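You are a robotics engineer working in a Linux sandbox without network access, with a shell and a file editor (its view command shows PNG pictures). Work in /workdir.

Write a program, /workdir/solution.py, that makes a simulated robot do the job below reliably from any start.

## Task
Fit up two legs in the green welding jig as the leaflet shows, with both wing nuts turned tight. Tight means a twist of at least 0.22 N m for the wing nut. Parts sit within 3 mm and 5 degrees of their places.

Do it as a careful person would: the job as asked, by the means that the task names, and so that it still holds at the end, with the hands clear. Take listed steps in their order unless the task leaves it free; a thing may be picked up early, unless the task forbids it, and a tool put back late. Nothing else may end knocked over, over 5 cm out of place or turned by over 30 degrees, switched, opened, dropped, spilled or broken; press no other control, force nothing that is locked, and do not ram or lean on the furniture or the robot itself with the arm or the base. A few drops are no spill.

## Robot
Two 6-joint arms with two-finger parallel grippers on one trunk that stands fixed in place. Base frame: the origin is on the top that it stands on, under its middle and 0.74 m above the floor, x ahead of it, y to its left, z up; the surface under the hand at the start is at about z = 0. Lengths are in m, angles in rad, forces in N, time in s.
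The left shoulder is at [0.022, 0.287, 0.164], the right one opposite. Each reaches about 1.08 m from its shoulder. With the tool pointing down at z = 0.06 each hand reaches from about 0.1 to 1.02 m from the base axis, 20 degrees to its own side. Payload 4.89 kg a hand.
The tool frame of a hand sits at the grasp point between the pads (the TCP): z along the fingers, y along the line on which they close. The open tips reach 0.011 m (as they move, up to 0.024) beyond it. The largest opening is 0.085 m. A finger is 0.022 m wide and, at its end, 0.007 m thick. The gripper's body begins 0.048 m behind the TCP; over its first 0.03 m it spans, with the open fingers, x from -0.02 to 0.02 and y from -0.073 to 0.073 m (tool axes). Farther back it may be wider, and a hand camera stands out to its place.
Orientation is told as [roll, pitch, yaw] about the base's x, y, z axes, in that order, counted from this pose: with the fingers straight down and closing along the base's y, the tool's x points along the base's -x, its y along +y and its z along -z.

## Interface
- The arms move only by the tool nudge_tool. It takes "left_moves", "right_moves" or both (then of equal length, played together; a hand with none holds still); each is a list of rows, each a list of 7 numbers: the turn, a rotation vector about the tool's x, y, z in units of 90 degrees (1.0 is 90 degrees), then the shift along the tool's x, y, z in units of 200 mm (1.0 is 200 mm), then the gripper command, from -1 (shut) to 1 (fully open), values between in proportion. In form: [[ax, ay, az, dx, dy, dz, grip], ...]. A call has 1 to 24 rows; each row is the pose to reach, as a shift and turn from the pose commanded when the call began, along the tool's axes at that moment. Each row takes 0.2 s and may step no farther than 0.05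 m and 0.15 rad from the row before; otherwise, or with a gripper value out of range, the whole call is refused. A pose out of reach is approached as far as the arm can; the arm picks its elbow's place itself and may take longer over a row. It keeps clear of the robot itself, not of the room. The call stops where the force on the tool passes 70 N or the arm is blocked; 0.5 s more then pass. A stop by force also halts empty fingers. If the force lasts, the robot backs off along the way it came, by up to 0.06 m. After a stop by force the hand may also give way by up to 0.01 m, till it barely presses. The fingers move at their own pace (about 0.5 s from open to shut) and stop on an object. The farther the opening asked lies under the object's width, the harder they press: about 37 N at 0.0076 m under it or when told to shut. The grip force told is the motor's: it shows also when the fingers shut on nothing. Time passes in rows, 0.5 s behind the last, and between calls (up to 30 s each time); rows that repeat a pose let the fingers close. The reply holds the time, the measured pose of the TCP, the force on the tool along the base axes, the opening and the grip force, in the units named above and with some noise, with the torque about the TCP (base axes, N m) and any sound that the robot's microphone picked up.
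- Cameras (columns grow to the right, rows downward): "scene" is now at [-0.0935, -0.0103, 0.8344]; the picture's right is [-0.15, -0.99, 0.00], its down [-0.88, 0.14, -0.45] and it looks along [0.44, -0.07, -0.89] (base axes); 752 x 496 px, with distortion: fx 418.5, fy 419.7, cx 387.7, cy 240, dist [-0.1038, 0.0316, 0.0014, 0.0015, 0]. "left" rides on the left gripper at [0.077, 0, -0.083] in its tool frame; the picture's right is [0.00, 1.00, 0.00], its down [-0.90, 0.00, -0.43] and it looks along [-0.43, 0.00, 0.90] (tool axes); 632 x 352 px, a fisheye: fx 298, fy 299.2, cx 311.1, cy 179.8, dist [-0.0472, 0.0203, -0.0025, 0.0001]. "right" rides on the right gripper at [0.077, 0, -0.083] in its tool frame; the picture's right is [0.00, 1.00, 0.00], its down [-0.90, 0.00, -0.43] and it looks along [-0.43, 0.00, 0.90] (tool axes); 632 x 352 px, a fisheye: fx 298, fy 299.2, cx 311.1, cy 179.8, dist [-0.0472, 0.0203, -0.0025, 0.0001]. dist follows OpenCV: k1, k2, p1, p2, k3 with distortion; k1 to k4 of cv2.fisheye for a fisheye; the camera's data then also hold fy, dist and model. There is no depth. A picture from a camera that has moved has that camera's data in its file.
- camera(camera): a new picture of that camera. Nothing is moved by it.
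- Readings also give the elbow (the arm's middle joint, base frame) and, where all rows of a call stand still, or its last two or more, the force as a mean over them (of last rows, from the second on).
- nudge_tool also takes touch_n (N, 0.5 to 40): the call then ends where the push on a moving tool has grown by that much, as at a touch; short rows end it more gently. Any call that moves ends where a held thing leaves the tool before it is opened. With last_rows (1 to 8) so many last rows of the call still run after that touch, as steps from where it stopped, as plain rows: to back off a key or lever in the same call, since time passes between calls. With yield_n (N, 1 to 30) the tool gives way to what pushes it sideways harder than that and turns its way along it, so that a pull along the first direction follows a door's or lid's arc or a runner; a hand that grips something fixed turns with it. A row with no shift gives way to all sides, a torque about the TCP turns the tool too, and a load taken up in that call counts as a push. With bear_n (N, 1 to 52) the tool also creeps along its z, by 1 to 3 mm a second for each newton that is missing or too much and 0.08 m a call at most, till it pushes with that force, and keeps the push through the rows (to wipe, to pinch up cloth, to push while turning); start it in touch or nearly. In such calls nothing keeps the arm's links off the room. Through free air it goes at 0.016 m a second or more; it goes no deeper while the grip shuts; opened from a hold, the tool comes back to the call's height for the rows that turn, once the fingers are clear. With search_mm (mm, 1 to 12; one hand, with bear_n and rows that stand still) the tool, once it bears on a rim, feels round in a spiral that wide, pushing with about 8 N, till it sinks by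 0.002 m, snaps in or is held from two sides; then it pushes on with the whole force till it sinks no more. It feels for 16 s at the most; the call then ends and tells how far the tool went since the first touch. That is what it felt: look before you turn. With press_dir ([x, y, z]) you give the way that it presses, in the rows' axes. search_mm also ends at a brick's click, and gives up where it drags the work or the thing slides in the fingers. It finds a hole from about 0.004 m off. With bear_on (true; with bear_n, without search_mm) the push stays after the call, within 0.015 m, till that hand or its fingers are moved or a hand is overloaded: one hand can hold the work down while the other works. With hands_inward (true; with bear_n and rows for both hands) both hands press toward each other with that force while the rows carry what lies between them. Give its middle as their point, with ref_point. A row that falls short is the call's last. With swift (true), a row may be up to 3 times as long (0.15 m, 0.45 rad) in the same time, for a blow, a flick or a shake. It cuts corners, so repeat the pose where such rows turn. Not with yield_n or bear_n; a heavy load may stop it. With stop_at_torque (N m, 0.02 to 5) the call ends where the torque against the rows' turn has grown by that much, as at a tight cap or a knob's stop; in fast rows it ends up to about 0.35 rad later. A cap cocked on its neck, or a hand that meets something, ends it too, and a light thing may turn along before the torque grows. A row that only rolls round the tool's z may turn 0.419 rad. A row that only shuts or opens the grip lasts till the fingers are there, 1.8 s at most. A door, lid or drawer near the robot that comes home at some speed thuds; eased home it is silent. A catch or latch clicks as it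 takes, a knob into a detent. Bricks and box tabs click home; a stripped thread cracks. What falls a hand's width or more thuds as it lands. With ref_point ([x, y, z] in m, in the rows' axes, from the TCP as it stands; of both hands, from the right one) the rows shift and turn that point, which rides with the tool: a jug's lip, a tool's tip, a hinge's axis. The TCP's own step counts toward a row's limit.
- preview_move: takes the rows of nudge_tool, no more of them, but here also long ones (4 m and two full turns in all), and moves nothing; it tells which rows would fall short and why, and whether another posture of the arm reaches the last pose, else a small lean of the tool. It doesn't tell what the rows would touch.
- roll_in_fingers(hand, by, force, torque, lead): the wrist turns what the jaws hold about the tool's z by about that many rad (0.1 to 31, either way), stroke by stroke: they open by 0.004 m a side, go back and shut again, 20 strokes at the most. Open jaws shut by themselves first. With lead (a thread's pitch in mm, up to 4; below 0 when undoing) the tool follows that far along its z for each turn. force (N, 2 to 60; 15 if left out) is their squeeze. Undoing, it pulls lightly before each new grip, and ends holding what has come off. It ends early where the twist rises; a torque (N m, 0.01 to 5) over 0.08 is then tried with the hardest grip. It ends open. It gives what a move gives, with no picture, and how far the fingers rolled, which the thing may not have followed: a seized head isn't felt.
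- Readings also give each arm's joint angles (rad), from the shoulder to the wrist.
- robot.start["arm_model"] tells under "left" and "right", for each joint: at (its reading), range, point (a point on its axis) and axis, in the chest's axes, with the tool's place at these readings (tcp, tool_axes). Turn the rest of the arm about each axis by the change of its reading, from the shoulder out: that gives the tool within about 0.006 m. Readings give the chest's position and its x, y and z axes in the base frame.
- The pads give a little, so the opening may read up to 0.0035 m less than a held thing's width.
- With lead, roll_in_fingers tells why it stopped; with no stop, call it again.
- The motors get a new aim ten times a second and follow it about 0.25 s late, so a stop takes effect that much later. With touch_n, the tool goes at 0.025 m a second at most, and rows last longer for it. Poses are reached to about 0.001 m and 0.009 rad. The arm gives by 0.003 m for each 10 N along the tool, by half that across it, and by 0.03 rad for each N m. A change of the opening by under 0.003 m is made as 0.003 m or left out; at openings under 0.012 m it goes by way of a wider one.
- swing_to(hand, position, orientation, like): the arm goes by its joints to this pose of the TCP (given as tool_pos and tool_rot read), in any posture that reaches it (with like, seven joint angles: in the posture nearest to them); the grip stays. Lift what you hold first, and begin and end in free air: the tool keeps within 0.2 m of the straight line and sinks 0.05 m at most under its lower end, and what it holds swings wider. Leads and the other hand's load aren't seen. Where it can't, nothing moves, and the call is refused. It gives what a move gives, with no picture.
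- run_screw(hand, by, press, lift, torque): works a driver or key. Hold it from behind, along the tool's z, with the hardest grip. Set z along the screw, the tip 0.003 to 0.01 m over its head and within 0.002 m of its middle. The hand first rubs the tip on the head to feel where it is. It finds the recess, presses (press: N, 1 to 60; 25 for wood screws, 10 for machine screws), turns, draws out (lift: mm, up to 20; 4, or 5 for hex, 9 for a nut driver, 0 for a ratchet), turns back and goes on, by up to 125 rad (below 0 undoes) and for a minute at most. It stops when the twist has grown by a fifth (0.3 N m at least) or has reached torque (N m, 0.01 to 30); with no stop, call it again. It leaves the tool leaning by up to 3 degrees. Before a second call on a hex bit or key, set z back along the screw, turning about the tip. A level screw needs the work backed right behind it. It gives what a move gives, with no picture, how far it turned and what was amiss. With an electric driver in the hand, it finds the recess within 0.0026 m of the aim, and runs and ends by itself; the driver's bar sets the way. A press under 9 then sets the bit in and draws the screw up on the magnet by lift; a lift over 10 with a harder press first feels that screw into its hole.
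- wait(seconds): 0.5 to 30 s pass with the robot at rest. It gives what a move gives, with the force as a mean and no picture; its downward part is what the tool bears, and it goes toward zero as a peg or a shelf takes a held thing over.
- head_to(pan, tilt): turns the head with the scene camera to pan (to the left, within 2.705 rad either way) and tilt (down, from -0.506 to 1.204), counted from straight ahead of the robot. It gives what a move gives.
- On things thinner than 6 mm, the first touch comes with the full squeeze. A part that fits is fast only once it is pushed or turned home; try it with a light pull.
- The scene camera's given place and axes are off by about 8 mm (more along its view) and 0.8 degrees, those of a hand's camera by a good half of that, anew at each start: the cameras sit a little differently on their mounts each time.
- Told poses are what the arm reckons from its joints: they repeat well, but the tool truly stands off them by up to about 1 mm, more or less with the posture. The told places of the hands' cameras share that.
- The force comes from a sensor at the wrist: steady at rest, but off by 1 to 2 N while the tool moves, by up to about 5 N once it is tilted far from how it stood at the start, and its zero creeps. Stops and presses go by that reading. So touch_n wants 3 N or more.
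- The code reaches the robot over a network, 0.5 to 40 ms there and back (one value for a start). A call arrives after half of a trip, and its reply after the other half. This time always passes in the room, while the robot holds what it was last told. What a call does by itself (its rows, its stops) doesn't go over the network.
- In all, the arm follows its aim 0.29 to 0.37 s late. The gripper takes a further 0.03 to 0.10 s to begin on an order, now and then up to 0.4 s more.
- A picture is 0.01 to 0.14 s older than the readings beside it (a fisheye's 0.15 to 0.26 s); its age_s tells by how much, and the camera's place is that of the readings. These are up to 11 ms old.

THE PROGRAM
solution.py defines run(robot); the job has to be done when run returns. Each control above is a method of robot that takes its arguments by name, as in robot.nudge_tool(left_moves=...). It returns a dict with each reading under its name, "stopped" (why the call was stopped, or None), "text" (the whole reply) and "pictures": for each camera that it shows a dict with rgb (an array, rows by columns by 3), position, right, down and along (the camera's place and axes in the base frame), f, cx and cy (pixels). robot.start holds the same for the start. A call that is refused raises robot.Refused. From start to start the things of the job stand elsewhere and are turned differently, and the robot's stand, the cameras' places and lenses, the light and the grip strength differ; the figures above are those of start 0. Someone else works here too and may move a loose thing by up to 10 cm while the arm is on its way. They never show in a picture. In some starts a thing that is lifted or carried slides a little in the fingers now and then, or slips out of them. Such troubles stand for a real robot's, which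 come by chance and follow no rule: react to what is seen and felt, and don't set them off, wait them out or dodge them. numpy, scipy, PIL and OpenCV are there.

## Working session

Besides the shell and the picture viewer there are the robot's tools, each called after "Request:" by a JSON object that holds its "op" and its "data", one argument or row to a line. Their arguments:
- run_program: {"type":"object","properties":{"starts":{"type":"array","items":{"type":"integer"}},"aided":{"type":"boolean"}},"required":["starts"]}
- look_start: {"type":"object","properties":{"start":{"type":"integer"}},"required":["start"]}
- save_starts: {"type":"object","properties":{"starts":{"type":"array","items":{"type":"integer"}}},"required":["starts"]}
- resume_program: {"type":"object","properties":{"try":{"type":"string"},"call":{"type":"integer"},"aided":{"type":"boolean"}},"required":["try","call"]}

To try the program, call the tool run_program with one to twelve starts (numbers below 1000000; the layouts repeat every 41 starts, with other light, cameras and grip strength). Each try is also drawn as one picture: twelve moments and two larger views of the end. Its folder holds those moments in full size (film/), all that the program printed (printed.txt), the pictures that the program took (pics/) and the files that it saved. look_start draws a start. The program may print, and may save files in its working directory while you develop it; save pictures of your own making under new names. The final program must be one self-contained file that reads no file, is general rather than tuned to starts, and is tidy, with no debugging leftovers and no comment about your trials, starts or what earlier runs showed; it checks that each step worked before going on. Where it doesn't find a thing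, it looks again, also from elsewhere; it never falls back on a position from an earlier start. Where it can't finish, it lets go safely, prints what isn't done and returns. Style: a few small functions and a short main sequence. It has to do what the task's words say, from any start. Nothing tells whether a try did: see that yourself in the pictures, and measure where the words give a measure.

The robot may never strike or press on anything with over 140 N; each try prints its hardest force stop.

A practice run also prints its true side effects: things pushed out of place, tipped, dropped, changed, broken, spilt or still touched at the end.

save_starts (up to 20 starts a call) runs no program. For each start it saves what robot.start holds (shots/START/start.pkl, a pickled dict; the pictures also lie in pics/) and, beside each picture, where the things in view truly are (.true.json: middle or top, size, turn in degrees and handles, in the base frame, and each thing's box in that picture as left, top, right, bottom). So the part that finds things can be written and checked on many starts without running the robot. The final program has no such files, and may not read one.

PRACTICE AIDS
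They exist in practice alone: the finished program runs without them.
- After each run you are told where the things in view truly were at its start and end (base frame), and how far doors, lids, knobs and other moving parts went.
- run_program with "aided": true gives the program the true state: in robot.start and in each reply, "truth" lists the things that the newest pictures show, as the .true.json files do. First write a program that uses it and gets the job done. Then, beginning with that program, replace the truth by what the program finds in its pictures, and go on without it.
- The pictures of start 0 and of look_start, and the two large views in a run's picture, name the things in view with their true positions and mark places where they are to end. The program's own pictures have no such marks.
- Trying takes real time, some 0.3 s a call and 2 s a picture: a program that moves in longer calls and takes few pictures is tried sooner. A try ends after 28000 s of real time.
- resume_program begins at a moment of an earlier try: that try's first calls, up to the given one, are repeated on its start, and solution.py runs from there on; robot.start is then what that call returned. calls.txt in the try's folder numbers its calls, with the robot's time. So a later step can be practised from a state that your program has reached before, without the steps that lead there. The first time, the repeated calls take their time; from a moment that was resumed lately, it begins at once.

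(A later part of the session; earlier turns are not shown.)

View /workdir/tmp/sc0.png

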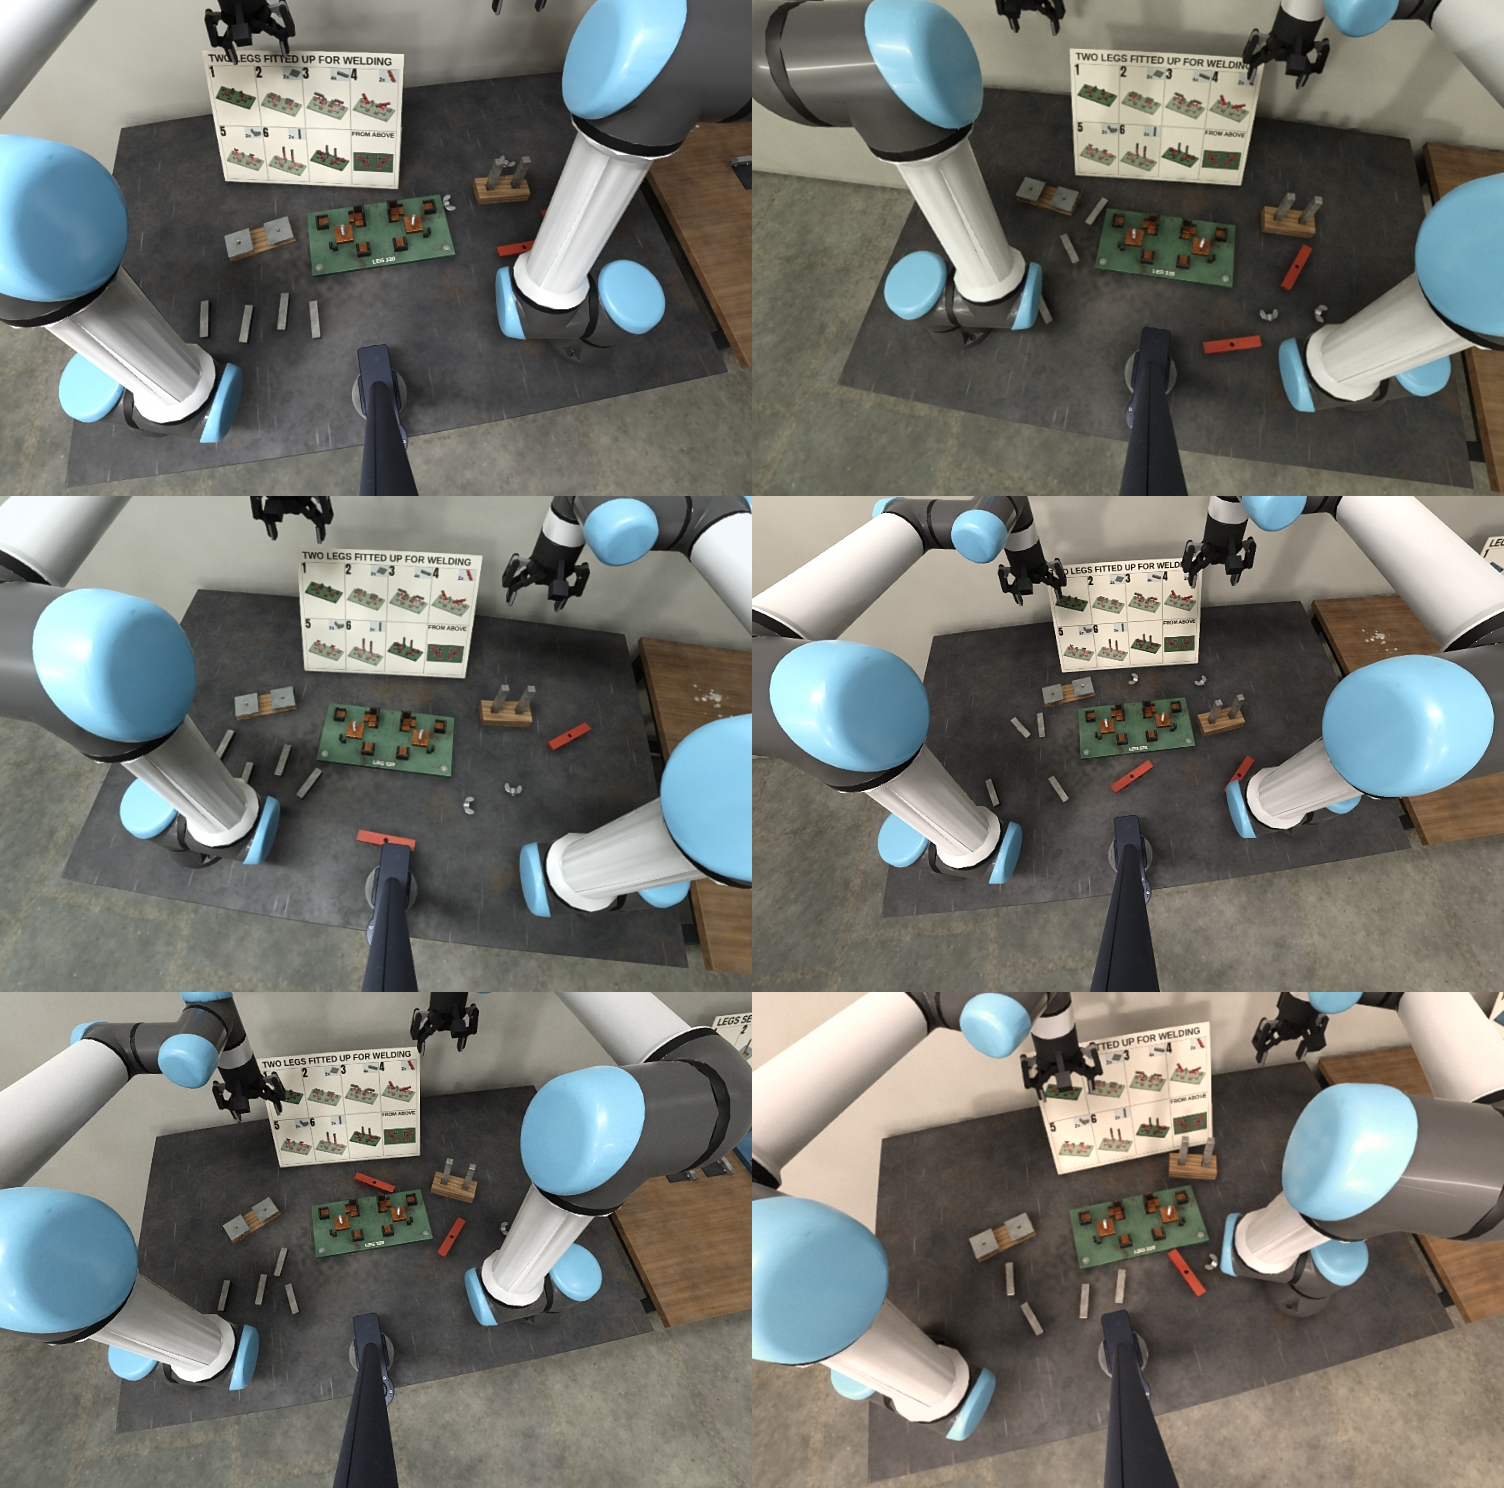

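View /workdir/tmp/sc1.png

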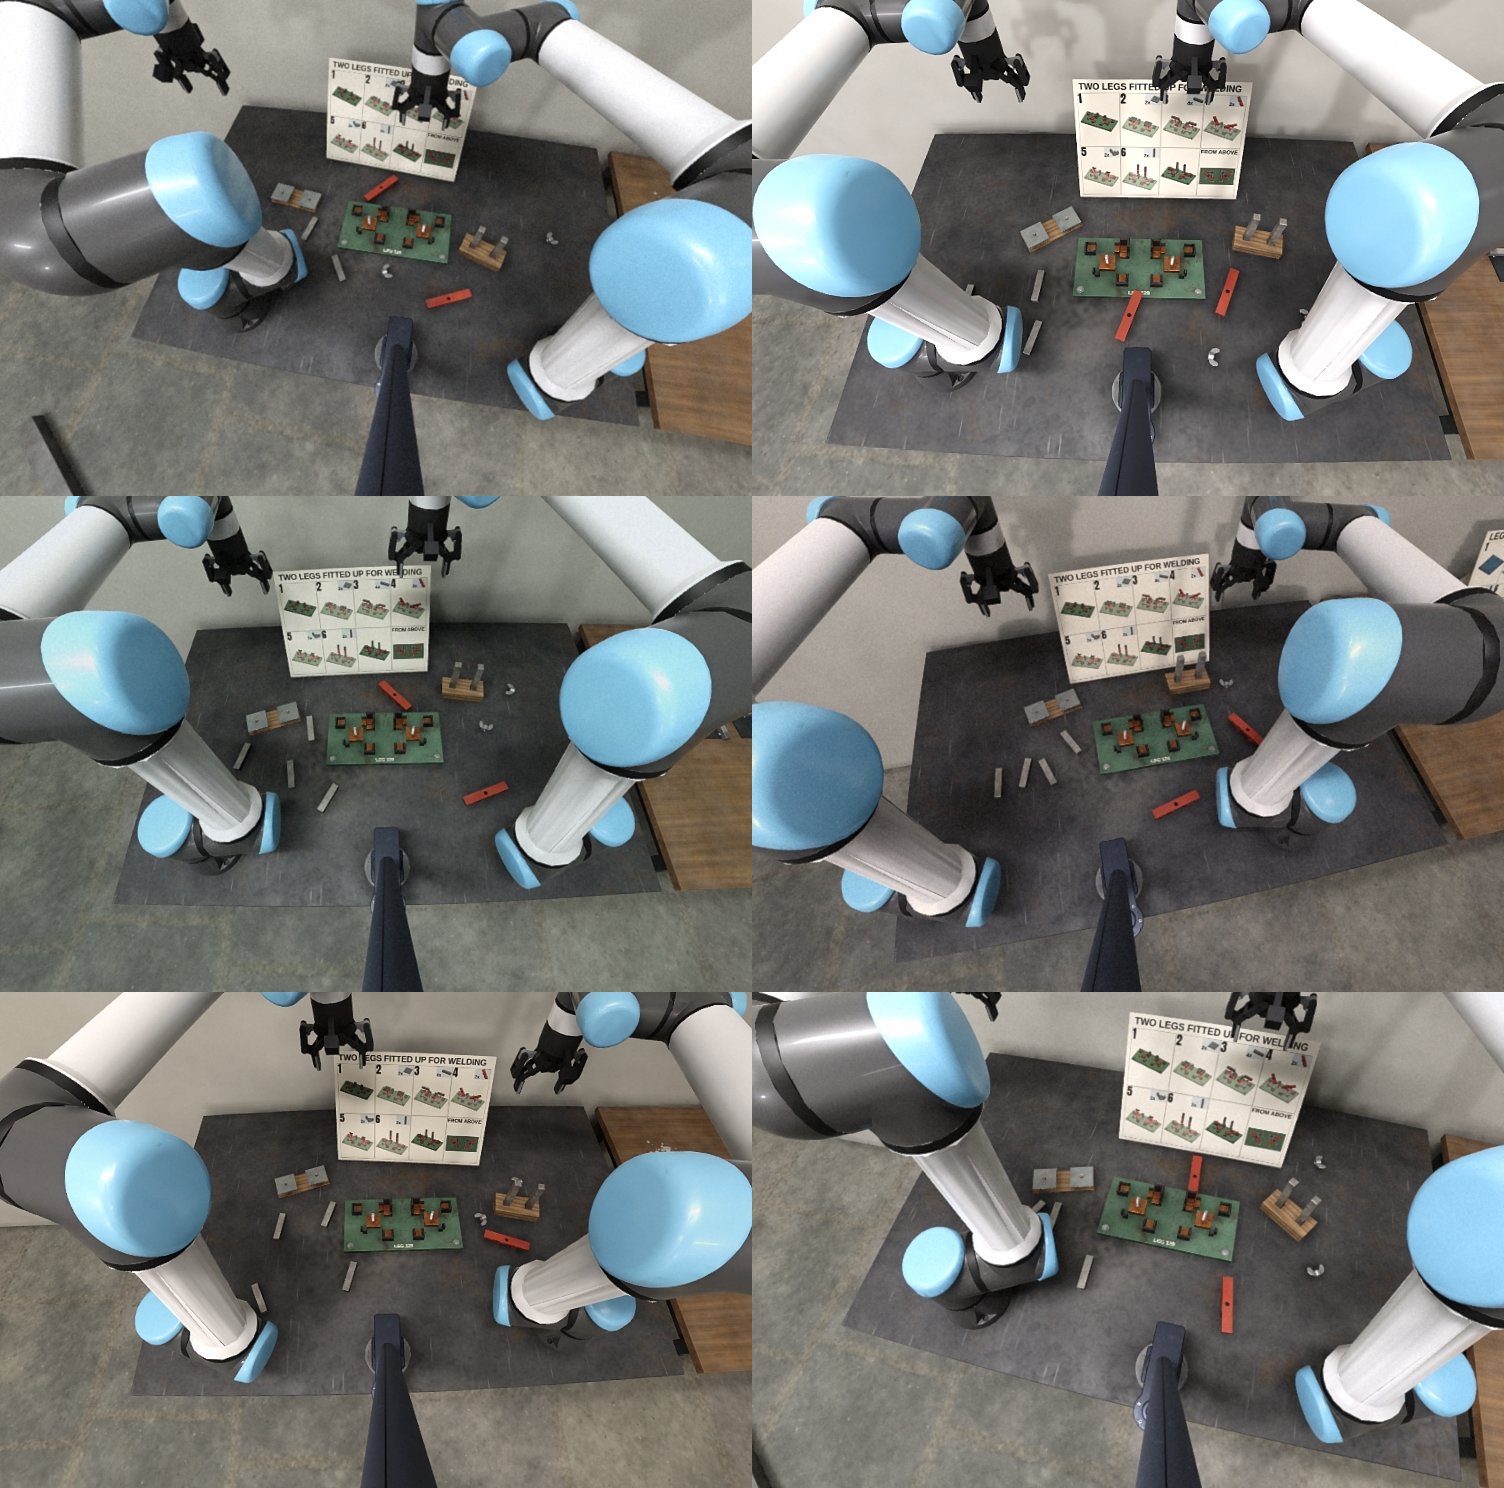

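```bash
cd /workdir; cat > solution.py <<'E'
import numpy as np, pickle
from scipy.spatial.transform import Rotation as Rot
R0=np.diag([-1.,1,-1])
def rot(r,p,y): return Rot.from_euler('xyz',[r,p,y]).as_matrix()@R0
class Arm:
    def __init__(s,robot,side):
        s.r,s.side=robot,side; s.grip=1; s.take(robot.start)
    def take(s,rep):
        s.rep=rep; s.p=np.array(rep[s.side+'_tool_pos']); s.R=rot(*rep[s.side+'_tool_rot'])
    def go(s,p,R,**kw):
        p=np.array(p,float)
        while True:
            d=s.R.T@(p-s.p); w=Rot.from_matrix(s.R.T@R).as_rotvec()
            n=int(max(np.linalg.norm(d)/0.04,np.linalg.norm(w)/0.14))+1
            rows=[list(w*k/n/(np.pi/2))+list(d*k/n/0.2)+[s.grip] for k in range(1,min(n,24)+1)]
            rep=s.r.nudge_tool(**{s.side+'_moves':rows},**kw); s.take(rep)
            if n<=24 or rep['stopped']: break
        print(s.side,'to',p.round(4),'at',s.p,rep[s.side+'_tool_rot'],rep['stopped'],rep['t'],list(rep['pictures']))
        return rep
def run(robot):
    L,Rr=Arm(robot,'left'),Arm(robot,'right')
    log=[]
    def shot(a):
        robot.wait(seconds=0.5)
        rep=robot.camera(camera=a.side); log.append(rep); return rep
    print(L.go([0.45,0.13,0.34],rot(0,0,0))['text'])
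    Rr.go([0.5,-0.5,0.3],rot(0,0,0))
    for y in (0.19,0.09,-0.0,-0.09):
        x=0.5+ (y-0.07)*0.23
        L.go([x+0.02,y,0.24],rot(0,-0.6,-0.22)); shot(L)
        L.go([x-0.04,y,0.15],rot(0,-0.6,-0.22)); shot(L)
        L.go([x-0.04,y,0.24],rot(0,-0.6,-0.22))
    print(log[-1]['text'])
    for p,o in [((0.40,-0.03,0.2),(0,0.3,0)),((0.40,-0.03,0.12),(0,0.44,0)),((0.38,0.04,0.09),(0,0.3,0)),((0.38,-0.11,0.09),(0,0.3,0)),
                ((0.33,-0.11,0.09),(0,0,0)),((0.33,0.04,0.09),(0,0,0)),((0.27,0.04,0.09),(0,-0.5,0)),((0.27,-0.11,0.09),(0,-0.5,0)),
                ((0.33,-0.03,0.12),(0,0,-1.57)),((0.33,0.06,0.09),(0,0,-1.57)),((0.33,0.0,0.09),(0,0,1.57)),((0.33,-0.12,0.09),(0,0,1.57))]:
        L.go(p,rot(*o)); shot(L)
    L.go((0.38,0.215,0.12),rot(0,0,0));L.go((0.38,0.215,0.07),rot(0,0,0)); shot(L)
    L.go((0.38,0.3,0.3),rot(0,0,0))
    Rr.go((0.4,-0.219,0.2),rot(0,0,0)); Rr.go((0.4,-0.219,0.06),rot(0,0,0)); shot(Rr)
    Rr.go((0.4,-0.219,0.2),rot(0,0,0)); Rr.go((0.38,-0.35,0.18),rot(0,0,0)); shot(Rr)
    Rr.go((0.27,-0.355,0.18),rot(0,0,0));Rr.go((0.27,-0.355,0.07),rot(0,0,0)); shot(Rr)
    pickle.dump(log,open('log.pkl','wb'))
E
```

```text
(no output)
```

Request:
{"op": "run_program", "data": {
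  "starts": [0],
  "aided": true
}}

```text
start 0: the program ran to its end; ended at 76 s after 83 calls; force stops 0; side effects: none; picture: runs/005_start0/film.png
truly, at the start (base frame, m): fixing plate middle [0.36, 0.259, 0.02], turned -79.0 degrees; short bar middle [0.2, 0.333, 0.008], turned -90.0 degrees; short bar middle [0.177, 0.247, 0.008], turned -101.0 degrees; long bar middle [0.406, -0.319, 0.065], turned -93.0 degrees; clamp bridge middle [0.327, -0.48, 0.01], turned -82.0 degrees; fixing plate middle [0.376, 0.17, 0.02], turned -79.0 degrees; short bar middle [0.165, 0.107, 0.008], turned -90.0 degrees; short bar middle [0.192, 0.17, 0.008], turned -99.0 degrees; long bar middle [0.403, -0.379, 0.065], turned -93.0 degrees; clamp bridge middle [0.249, -0.355, 0.01], turned -88.0 degrees; wing nut middle [0.389, -0.219, 0.008], turned 11.0 degrees; wing nut middle [0.482, -0.387, 0.009], turned 44.0 degrees; leaflet middle [0.59, 0.072, 0.133], turned -103.0 degrees; plate stand middle [0.368, 0.215, 0.012], turned -79.0 degrees; post block middle [0.404, -0.349, 0.014], turned -93.0 degrees
truly, at the end (base frame, m): fixing plate middle [0.36, 0.259, 0.02], turned -79.0 degrees; short bar middle [0.2, 0.333, 0.008], turned -90.0 degrees; short bar middle [0.177, 0.247, 0.008], turned -101.0 degrees; long bar middle [0.406, -0.319, 0.065], turned -93.0 degrees; clamp bridge middle [0.327, -0.48, 0.01], turned -82.0 degrees; fixing plate middle [0.376, 0.17, 0.02], turned -79.0 degrees; short bar middle [0.165, 0.107, 0.008], turned -90.0 degrees; short bar middle [0.192, 0.17, 0.008], turned -99.0 degrees; long bar middle [0.403, -0.379, 0.065], turned -93.0 degrees; clamp bridge middle [0.249, -0.355, 0.01], turned -88.0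 degrees; wing nut middle [0.389, -0.219, 0.008], turned 11.0 degrees; wing nut middle [0.482, -0.387, 0.009], turned 44.0 degrees; post block middle [0.404, -0.349, 0.014], turned -93.0 degrees; plate stand middle [0.368, 0.215, 0.012], turned -79.0 degrees; leaflet middle [0.59, 0.072, 0.133], turned -103.0 degrees
24  ] at [ 5.043e-01 -2.000e-04  2.404e-01] [-0.003, -0.6, -0.211] None 16.6 []
left to [ 0.4439 -0.      0.15  ] at [0.4441 0.     0.1497] [-0.007, -0.604, -0.218] None 18.9 []
left to [ 0.4439 -0.      0.24  ] at [4.433e-01 2.000e-04 2.405e-01] [0.004, -0.6, -0.225] None 21.2 []
left to [ 0.4832 -0.09    0.24  ] at [ 0.4837 -0.0903  0.2395] [0.005, -0.599, -0.225] None 22.5 []
left to [ 0.4232 -0.09    0.15  ] at [ 0.4237 -0.0901  0.1501] [0.003, -0.602, -0.217] None 24.8 []
left to [ 0.4232 -0.09    0.24  ] at [ 0.4228 -0.09    0.2397] [-0.007, -0.599, -0.22] None 27.1 []
taken
left to [ 0.4  -0.03  0.2 ] at [ 0.4    -0.0299  0.2006] [0.0, 0.298, 0.004] None 29.2 []
left to [ 0.4  -0.03  0.12] at [ 0.3995 -0.0297  0.1197] [0.0, 0.443, 0.002] None 31.5 []
left to [0.38 0.04 0.09] at [0.3805 0.0404 0.0901] [0.002, 0.297, -0.006] None 33.6 []
left to [ 0.38 -0.11  0.09] at [ 0.3801 -0.1112  0.09  ] [0.003, 0.3, 0.004] None 36.1 []
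left to [ 0.33 -0.11  0.09] at [ 0.3307 -0.1095  0.09  ] [-0.003, 0.003, 0.002] None 38.4 []
left to [0.33 0.04 0.09] at [0.33   0.04   0.0901] [-0.007, 0.003, 0.002] None 40.9 []
left to [0.27 0.04 0.09] at [0.2696 0.0407 0.0895] [0.005, -0.506, -0.005] None 43.4 []
left to [ 0.27 -0.11  0.09] at [ 0.27   -0.1108  0.0898] [0.009, -0.496, -0.002] None 45.9 []
left to [ 0.33 -0.03  0.12] at [ 0.3308 -0.0291  0.1192] [0.0, -0.009, -1.573] None 50.0 []
left to [0.33 0.06 0.09] at [0.3296 0.0595 0.091 ] [0.004, -0.004, -1.572] None 52.3 []
left to [0.33 0.   0.09] at [0.3293 0.0167 0.0897] [-0.008, -0.007, 2.517] None 57.4 []
left to [ 0.33 -0.12  0.09] at [0.3285 0.0133 0.0899] [-0.009, -0.007, 2.51] None 59.3 []
left to [0.38  0.215 0.12 ] at [0.3276 0.0131 0.0897] [-0.009, -0.007, 2.51] None 61.2 []
left to [0.38  0.215 0.07 ] at [0.3274 0.0131 0.0897] [-0.021, -0.004, 2.501] None 62.0 []
left to [0.38 0.3  0.3 ] at [0.3264 0.0135 0.0906] [-0.018, -0.004, 2.503] None 63.9 []
right to [ 0.4   -0.219  0.2  ] at [ 0.3984 -0.2186  0.2007] [-0.005, 0.0, 0.0] None 66.2 []
right to [ 0.4   -0.219  0.06 ] at [ 0.3999 -0.2181  0.0603] [0.007, 0.004, 0.0] None 67.7 []
right to [ 0.4   -0.219  0.2  ] at [ 0.4005 -0.2192  0.2002] [0.0, -0.004, 0.0] None 70.2 []
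right to [ 0.38 -0.35  0.18] at [ 0.3798 -0.3503  0.1796] [0.004, -0.002, 0.0] None 71.6 []
right to [ 0.27  -0.355  0.18 ] at [ 0.2695 -0.3549  0.1809] [-0.005, 0.003, 0.002] None 74.1 []
right to [ 0.27  -0.355  0.07 ] at [ 0.2699 -0.3544  0.0844] [-0.005, 0.007, 0.002] None 75.4 []
```

```bash
cd /workdir; ls runs/005_start0 runs/005_start0/pics; head -50 runs/005_start0/printed.txt; cut -c1-250 runs/005_start0/calls.txt | tail -32
```

```text
runs/005_start0:
calls.txt
film
film.png
log.pkl
pics
printed.txt
solution.py

runs/005_start0/pics:
000_left.json
000_left.png
000_right.json
000_right.png
000_scene.json
000_scene.png
006_left.json
006_left.png
009_left.json
009_left.png
014_left.json
014_left.png
017_left.json
017_left.png
022_left.json
022_left.png
025_left.json
025_left.png
030_left.json
030_left.png
033_left.json
033_left.png
038_left.json
038_left.png
041_left.json
041_left.png
045_left.json
045_left.png
048_left.json
048_left.png
051_left.json
051_left.png
055_left.json
055_left.png
058_left.json
058_left.png
062_left.json
062_left.png
065_left.json
065_left.png
069_left.json
069_left.png
073_left.json
073_left.png
076_left.json
076_left.png
081_left.json
081_left.png
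087_right.json
087_right.png
091_right.json
091_right.png
096_right.json
096_right.png
left to [0.45 0.13 0.34] at [0.4495 0.1303 0.3399] [0.0, -0.002, 0.0] None 1.5 []
t: 1.5
left_tool_pos: [0.4495, 0.1303, 0.3399]
left_tool_rot: [0.0, -0.002, 0.0]
left_force: [-0.1, -0.1, 0.2]
left_wrist_torque: [0.03, -0.02, -0.01]
left_finger_gap: 0.0853
left_grasp_force: 0.1
left_joint angles: [0.361, -0.061, 0.0, 1.648, 1.59, 1.573, 0.361]
left_elbow: [0.0341, 0.4219, 0.588]
right_tool_pos: [0.6692, -0.399, 0.2985]
right_tool_rot: [-0.002, 0.0, 0.0]
right_force: [0.0, -0.3, -0.1]
right_wrist_torque: [0.03, 0.0, 0.0]
right_finger_gap: 0.0853
right_grasp_force: 0.0
right_joint angles: [-0.187, 0.248, 0.0, 1.414, 1.662, 1.573, -0.187]
right_elbow: [0.1638, -0.432, 0.5759]
left joints allow a turn about the tool's z of: [3.316, -2.618]
chest position: [-0.0001, -0.0, 0.164]
chest axes: [[1.0, 0.0001, 0.0], [-0.0001, 1.0, 0.0], [0.0, 0.0, 1.0]]
head pan, tilt: [-0.154, 1.107]
right to [ 0.5 -0.5  0.3] at [ 0.5003 -0.4999  0.2996] [0.0, -0.004, 0.0] None 3.2 []
left to [0.5476 0.19   0.24  ] at [0.5477 0.1898 0.2398] [-0.004, -0.593, -0.215] None 4.9 []
left to [0.4876 0.19   0.15  ] at [0.4886 0.1908 0.1502] [-0.002, -0.606, -0.223] None 7.2 []
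left to [0.4876 0.19   0.24  ] at [0.4867 0.1896 0.2396] [0.007, -0.597, -0.222] None 9.5 []
left to [0.5246 0.09   0.24  ] at [0.525  0.089  0.2395] [0.003, -0.602, -0.216] None 10.7 []
left to [0.4646 0.09   0.15  ] at [0.4649 0.0903 0.151 ] [0.0, -0.6, -0.225] None 13.0 []
left to [0.4646 0.09   0.24  ] at [0.4647 0.0906 0.2397] [0.0, -0.597, -0.225] None 15.3 []
left to [ 0.5039 -0.      0.24  ] at [ 5.043e-01 -2.000e-04  2.404e-01] [-0.003, -0.6, -0.211] None 16.6 []
left to [ 0.4439 -0.      0.15  ] at [0.4441 0.     0.1497] [-0.007, -0.604, -0.218] None 18.9 []
left to [ 0.4439 -0.      0.24  ] at [4.433e-01 2.000e-04 2.405e-01] [0.004, -0.6, -0.225] None 21.2 []
left to [ 0.4832 -0.09    0.24  ] at [ 0.4837 -0.0903  0.2395] [0.005, -0.599, -0.225] None 22.5 []
left to [ 0.4232 -0.09    0.15  ] at [ 0.4237 -0.0901  0.1501] [0.003, -0.602, -0.217] None 24.8 []
left to [ 0.4232 -0.09    0.24  ] at [ 0.4228 -0.09    0.2397] [-0.007, -0.599, -0.22] None 27.1 []
taken
left to [ 0.4  -0.03  0.2 ] at [ 0.4    -0.0299  0.2006] [0.0, 0.298, 0.004] None 29.2 []
left to [ 0.4  -0.03  0.12] at [ 0.3995 -0.0297  0.1197] [0.0, 0.443, 0.002] None 31.5 []
left to [0.38 0.04 0.09] at [0.3805 0.0404 0.0901] [0.002, 0.297, -0.006] None 33.6 []
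left to [ 0.38 -0.11  0.09] at [ 0.3801 -0.1112  0.09  ] [0.003, 0.3, 0.004] None 36.1 []
left to [ 0.33 -0.11  0.09] at [ 0.3307 -0.1095  0.09  ] [-0.003, 0.003, 0.002] None 38.4 []
left to [0.33 0.04 0.09] at [0.33   0.04   0.0901] [-0.007, 0.003, 0.002] None 40.9 []
left to [0.27 0.04 0.09] at [0.2696 0.0407 0.0895] [0.005, -0.506, -0.005] None 43.4 []
left to [ 0.27 -0.11  0.09] at [ 0.27   -0.1108  0.0898] [0.009, -0.496, -0.002] None 45.9 []
left to [ 0.33 -0.03  0.12] at [ 0.3308 -0.0291  0.1192] [0.0, -0.009, -1.573] None 50.0 []
left to [0.33 0.06 0.09] at [0.3296 0.0595 0.091 ] [0.004, -0.004, -1.572] None 52.3 []
left to [0.33 0.   0.09] at [0.3293 0.0167 0.0897] [-0.008, -0.007, 2.517] None 57.4 []
left to [ 0.33 -0.12  0.09] at [0.3285 0.0133 0.0899] [-0.009, -0.007, 2.51] None 59.3 []
left to [0.38  0.215 0.12 ] at [0.3276 0.0131 0.0897] [-0.009, -0.007, 2.51] None 61.2 []
left to [0.38  0.215 0.07 ] at [0.3274 0.0131 0.0897] [-0.021, -0.004, 2.501] None 62.0 []
52 45.9 s nudge_tool
53 46.9 s wait
54 46.9 s camera
55 50.0 s nudge_tool
56 51.0 s wait
57 51.0 s camera
58 52.3 s nudge_tool
59 53.3 s wait
60 53.3 s camera
61 57.4 s nudge_tool
62 58.4 s wait
63 58.4 s camera
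64 59.3 s nudge_tool
65 60.3 s wait
66 60.3 s camera
67 61.2 s nudge_tool
68 62.0 s nudge_tool
69 63.0 s wait
70 63.1 s camera
71 63.9 s nudge_tool
72 66.2 s nudge_tool
73 67.7 s nudge_tool
74 68.7 s wait
75 68.7 s camera
76 70.2 s nudge_tool
77 71.6 s nudge_tool
78 72.7 s wait
79 72.7 s camera
80 74.1 s nudge_tool
81 75.4 s nudge_tool
82 76.4 s wait
83 76.4 s camera
```

```bash
cd /workdir; cat > tmp/mont.py <<'E'
import sys,cv2,numpy as np
def mont(out,files,cols=2,scale=1.0,flip=False):
    ims=[]
    for f in files:
        im=cv2.imread(f)
        if flip: im=im[::-1,::-1].copy()
        im=cv2.resize(im,None,fx=scale,fy=scale,interpolation=cv2.INTER_CUBIC if scale>1 else cv2.INTER_AREA)
        cv2.putText(im,f.split('/')[-1],(5,15),0,0.5,(0,255,255),1); ims.append(im)
    h=max(i.shape[0] for i in ims);w=max(i.shape[1] for i in ims)
    ims=[np.pad(i,((0,h-i.shape[0]),(0,w-i.shape[1]),(0,0))) for i in ims]
    while len(ims)%cols: ims.append(ims[0]*0)
    cv2.imwrite(out,np.vstack([np.hstack(ims[k:k+cols]) for k in range(0,len(ims),cols)]))
if __name__=='__main__':
    mont(sys.argv[1],sys.argv[5:],int(sys.argv[2]),float(sys.argv[3]),sys.argv[4]=='1')
E
P=runs/005_start0/pics; python3 tmp/mont.py tmp/a.png 2 1.5 1 $P/{006,009,014,017,022,025}_left.png; python3 tmp/mont.py tmp/b.png 2 1.5 1 $P/{038,041,045,048,051,055}_left.png
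```

```text
(no output)
```

View /workdir/tmp/a.png

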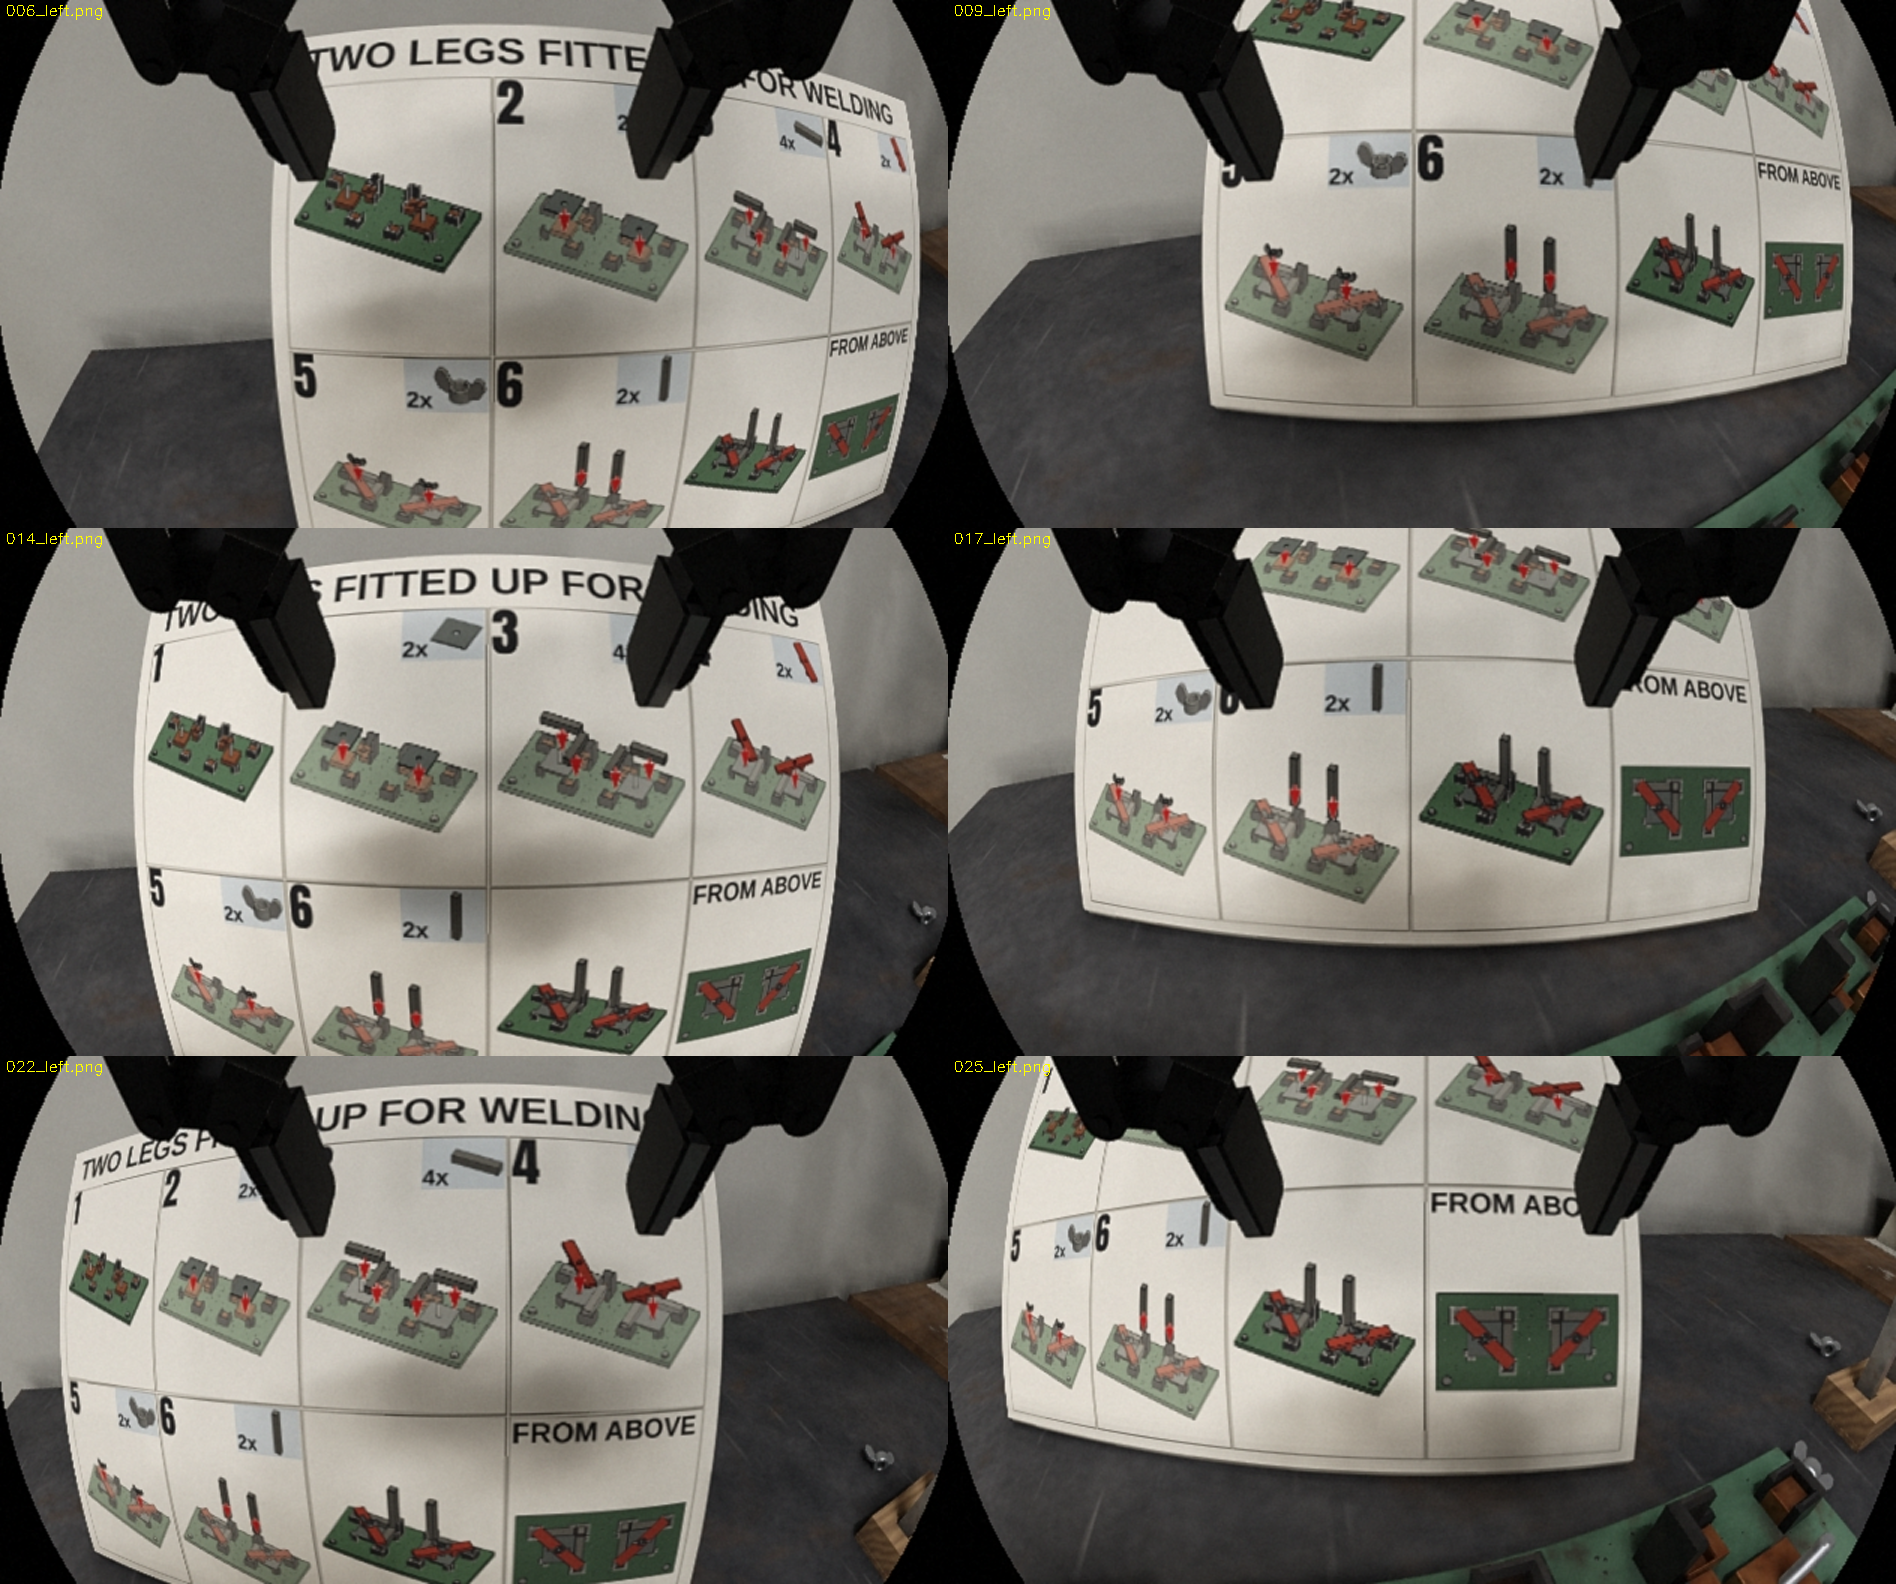

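View /workdir/tmp/b.png

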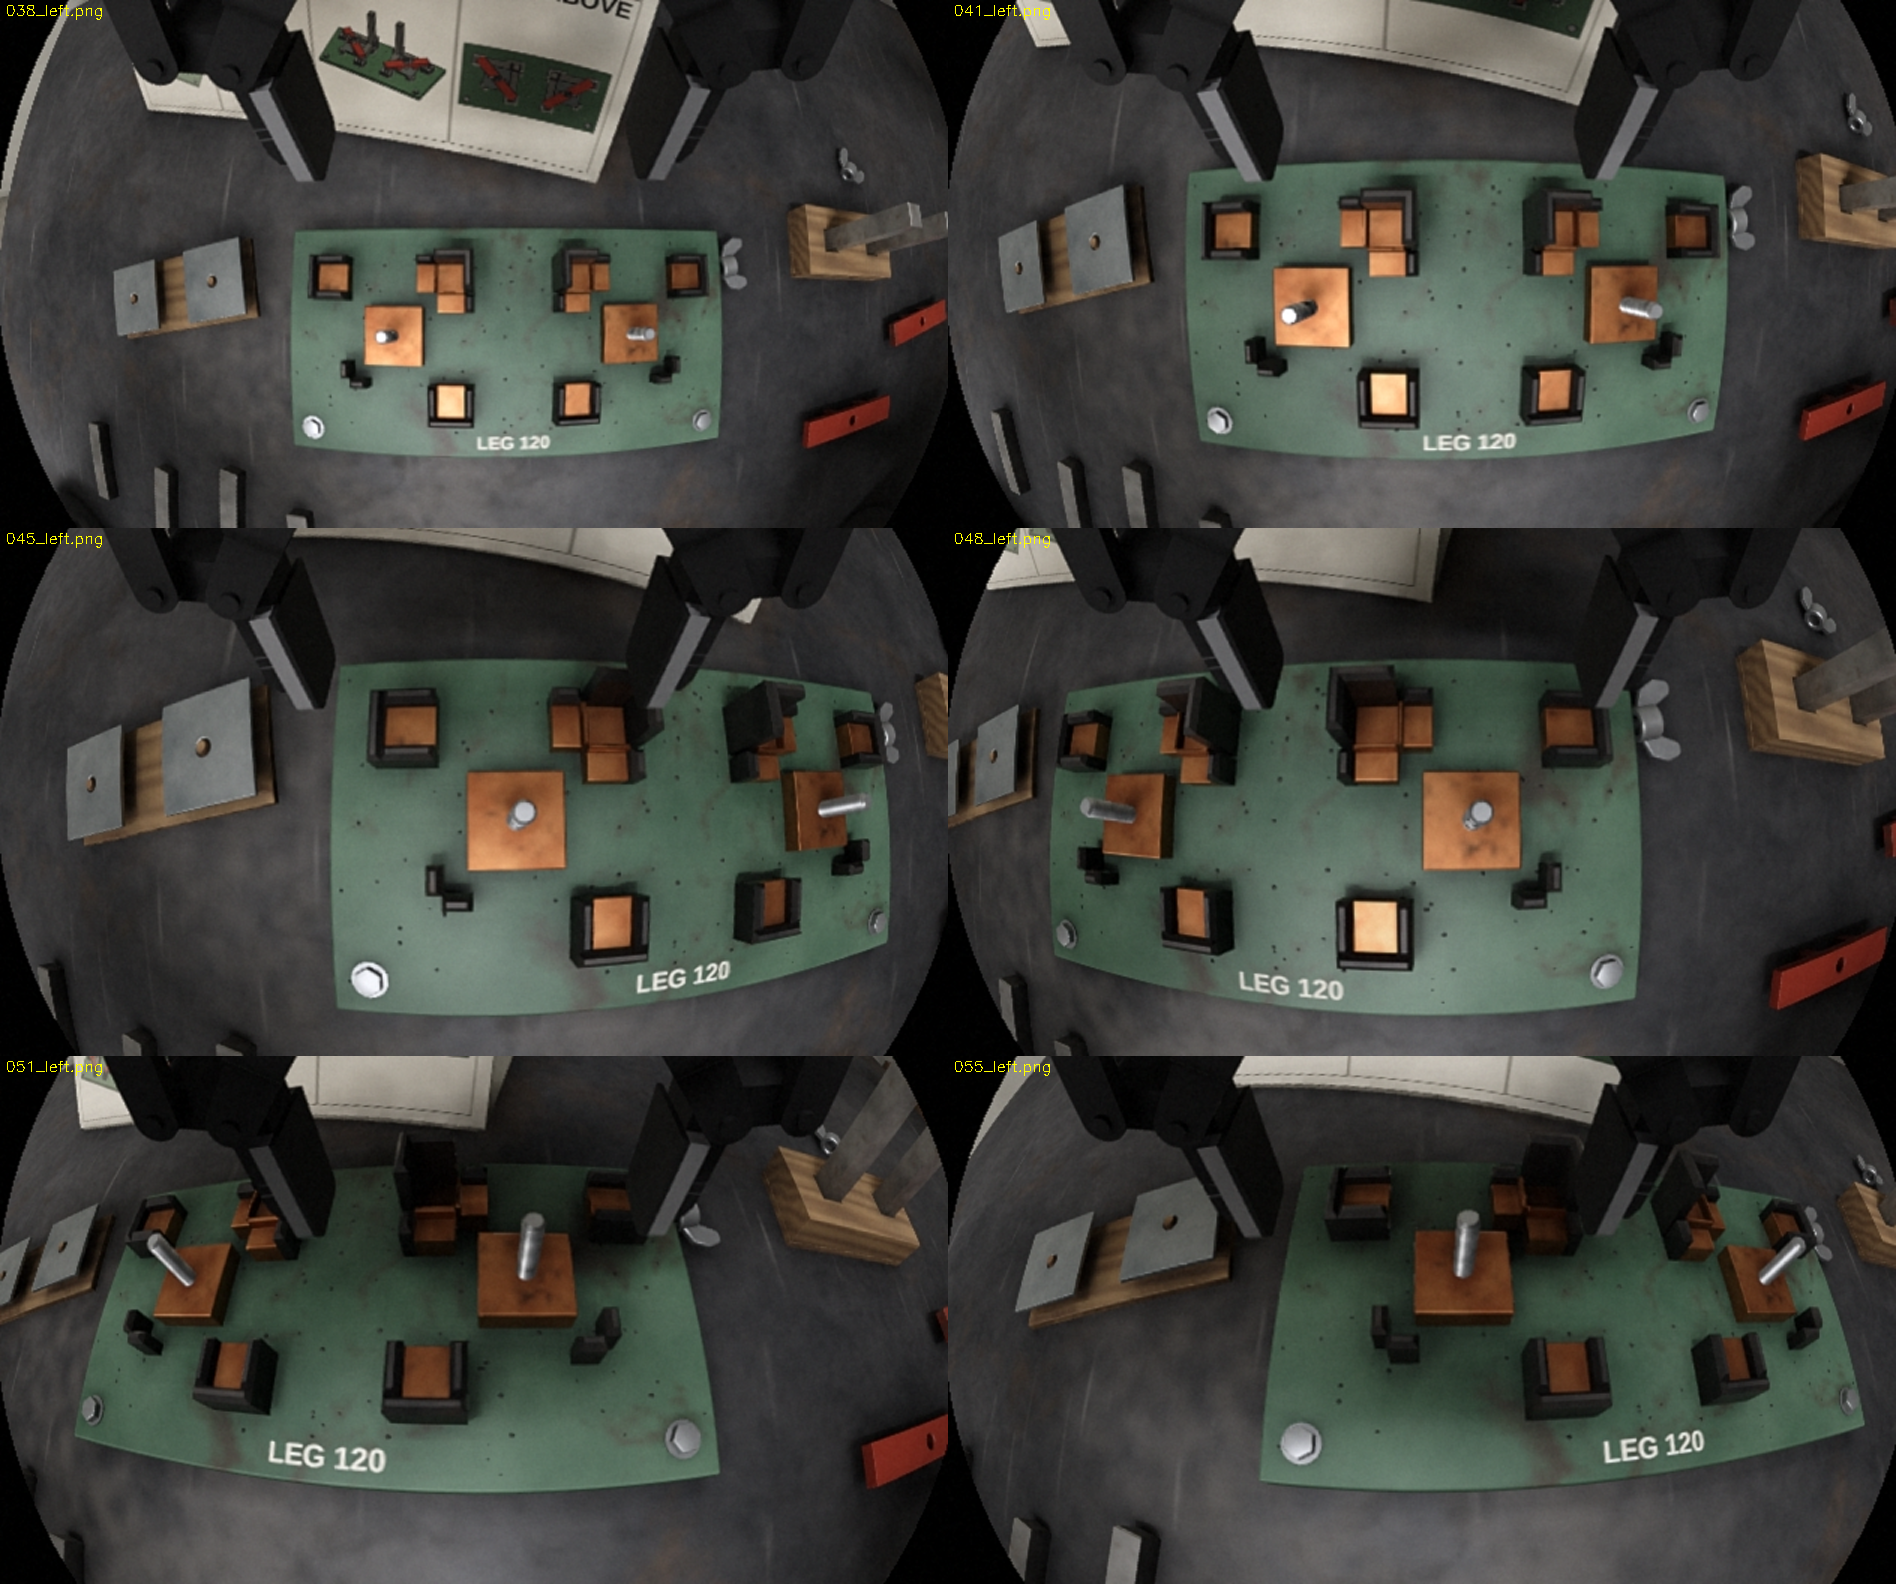

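```bash
cd /workdir; P=runs/005_start0/pics; python3 tmp/mont.py tmp/a.png 2 1.5 1 $P/{062,065,069}_left.png $P/{087,091,096}_right.png; python3 - <<'E'
import cv2,numpy as np
P='runs/005_start0/pics/'
a=cv2.imread(P+'033_left.png')[::-1,::-1]; b=cv2.imread(P+'025_left.png')[::-1,::-1]; c=cv2.imread(P+'022_left.png')[::-1,::-1]
cv2.imwrite('tmp/b.png',np.vstack([cv2.resize(x,None,fx=5,fy=5,interpolation=cv2.INTER_CUBIC) for x in (a[130:250,170:470],b[130:250,170:470],c[100:220,190:490])]))
E
```

```text
(no output)
```

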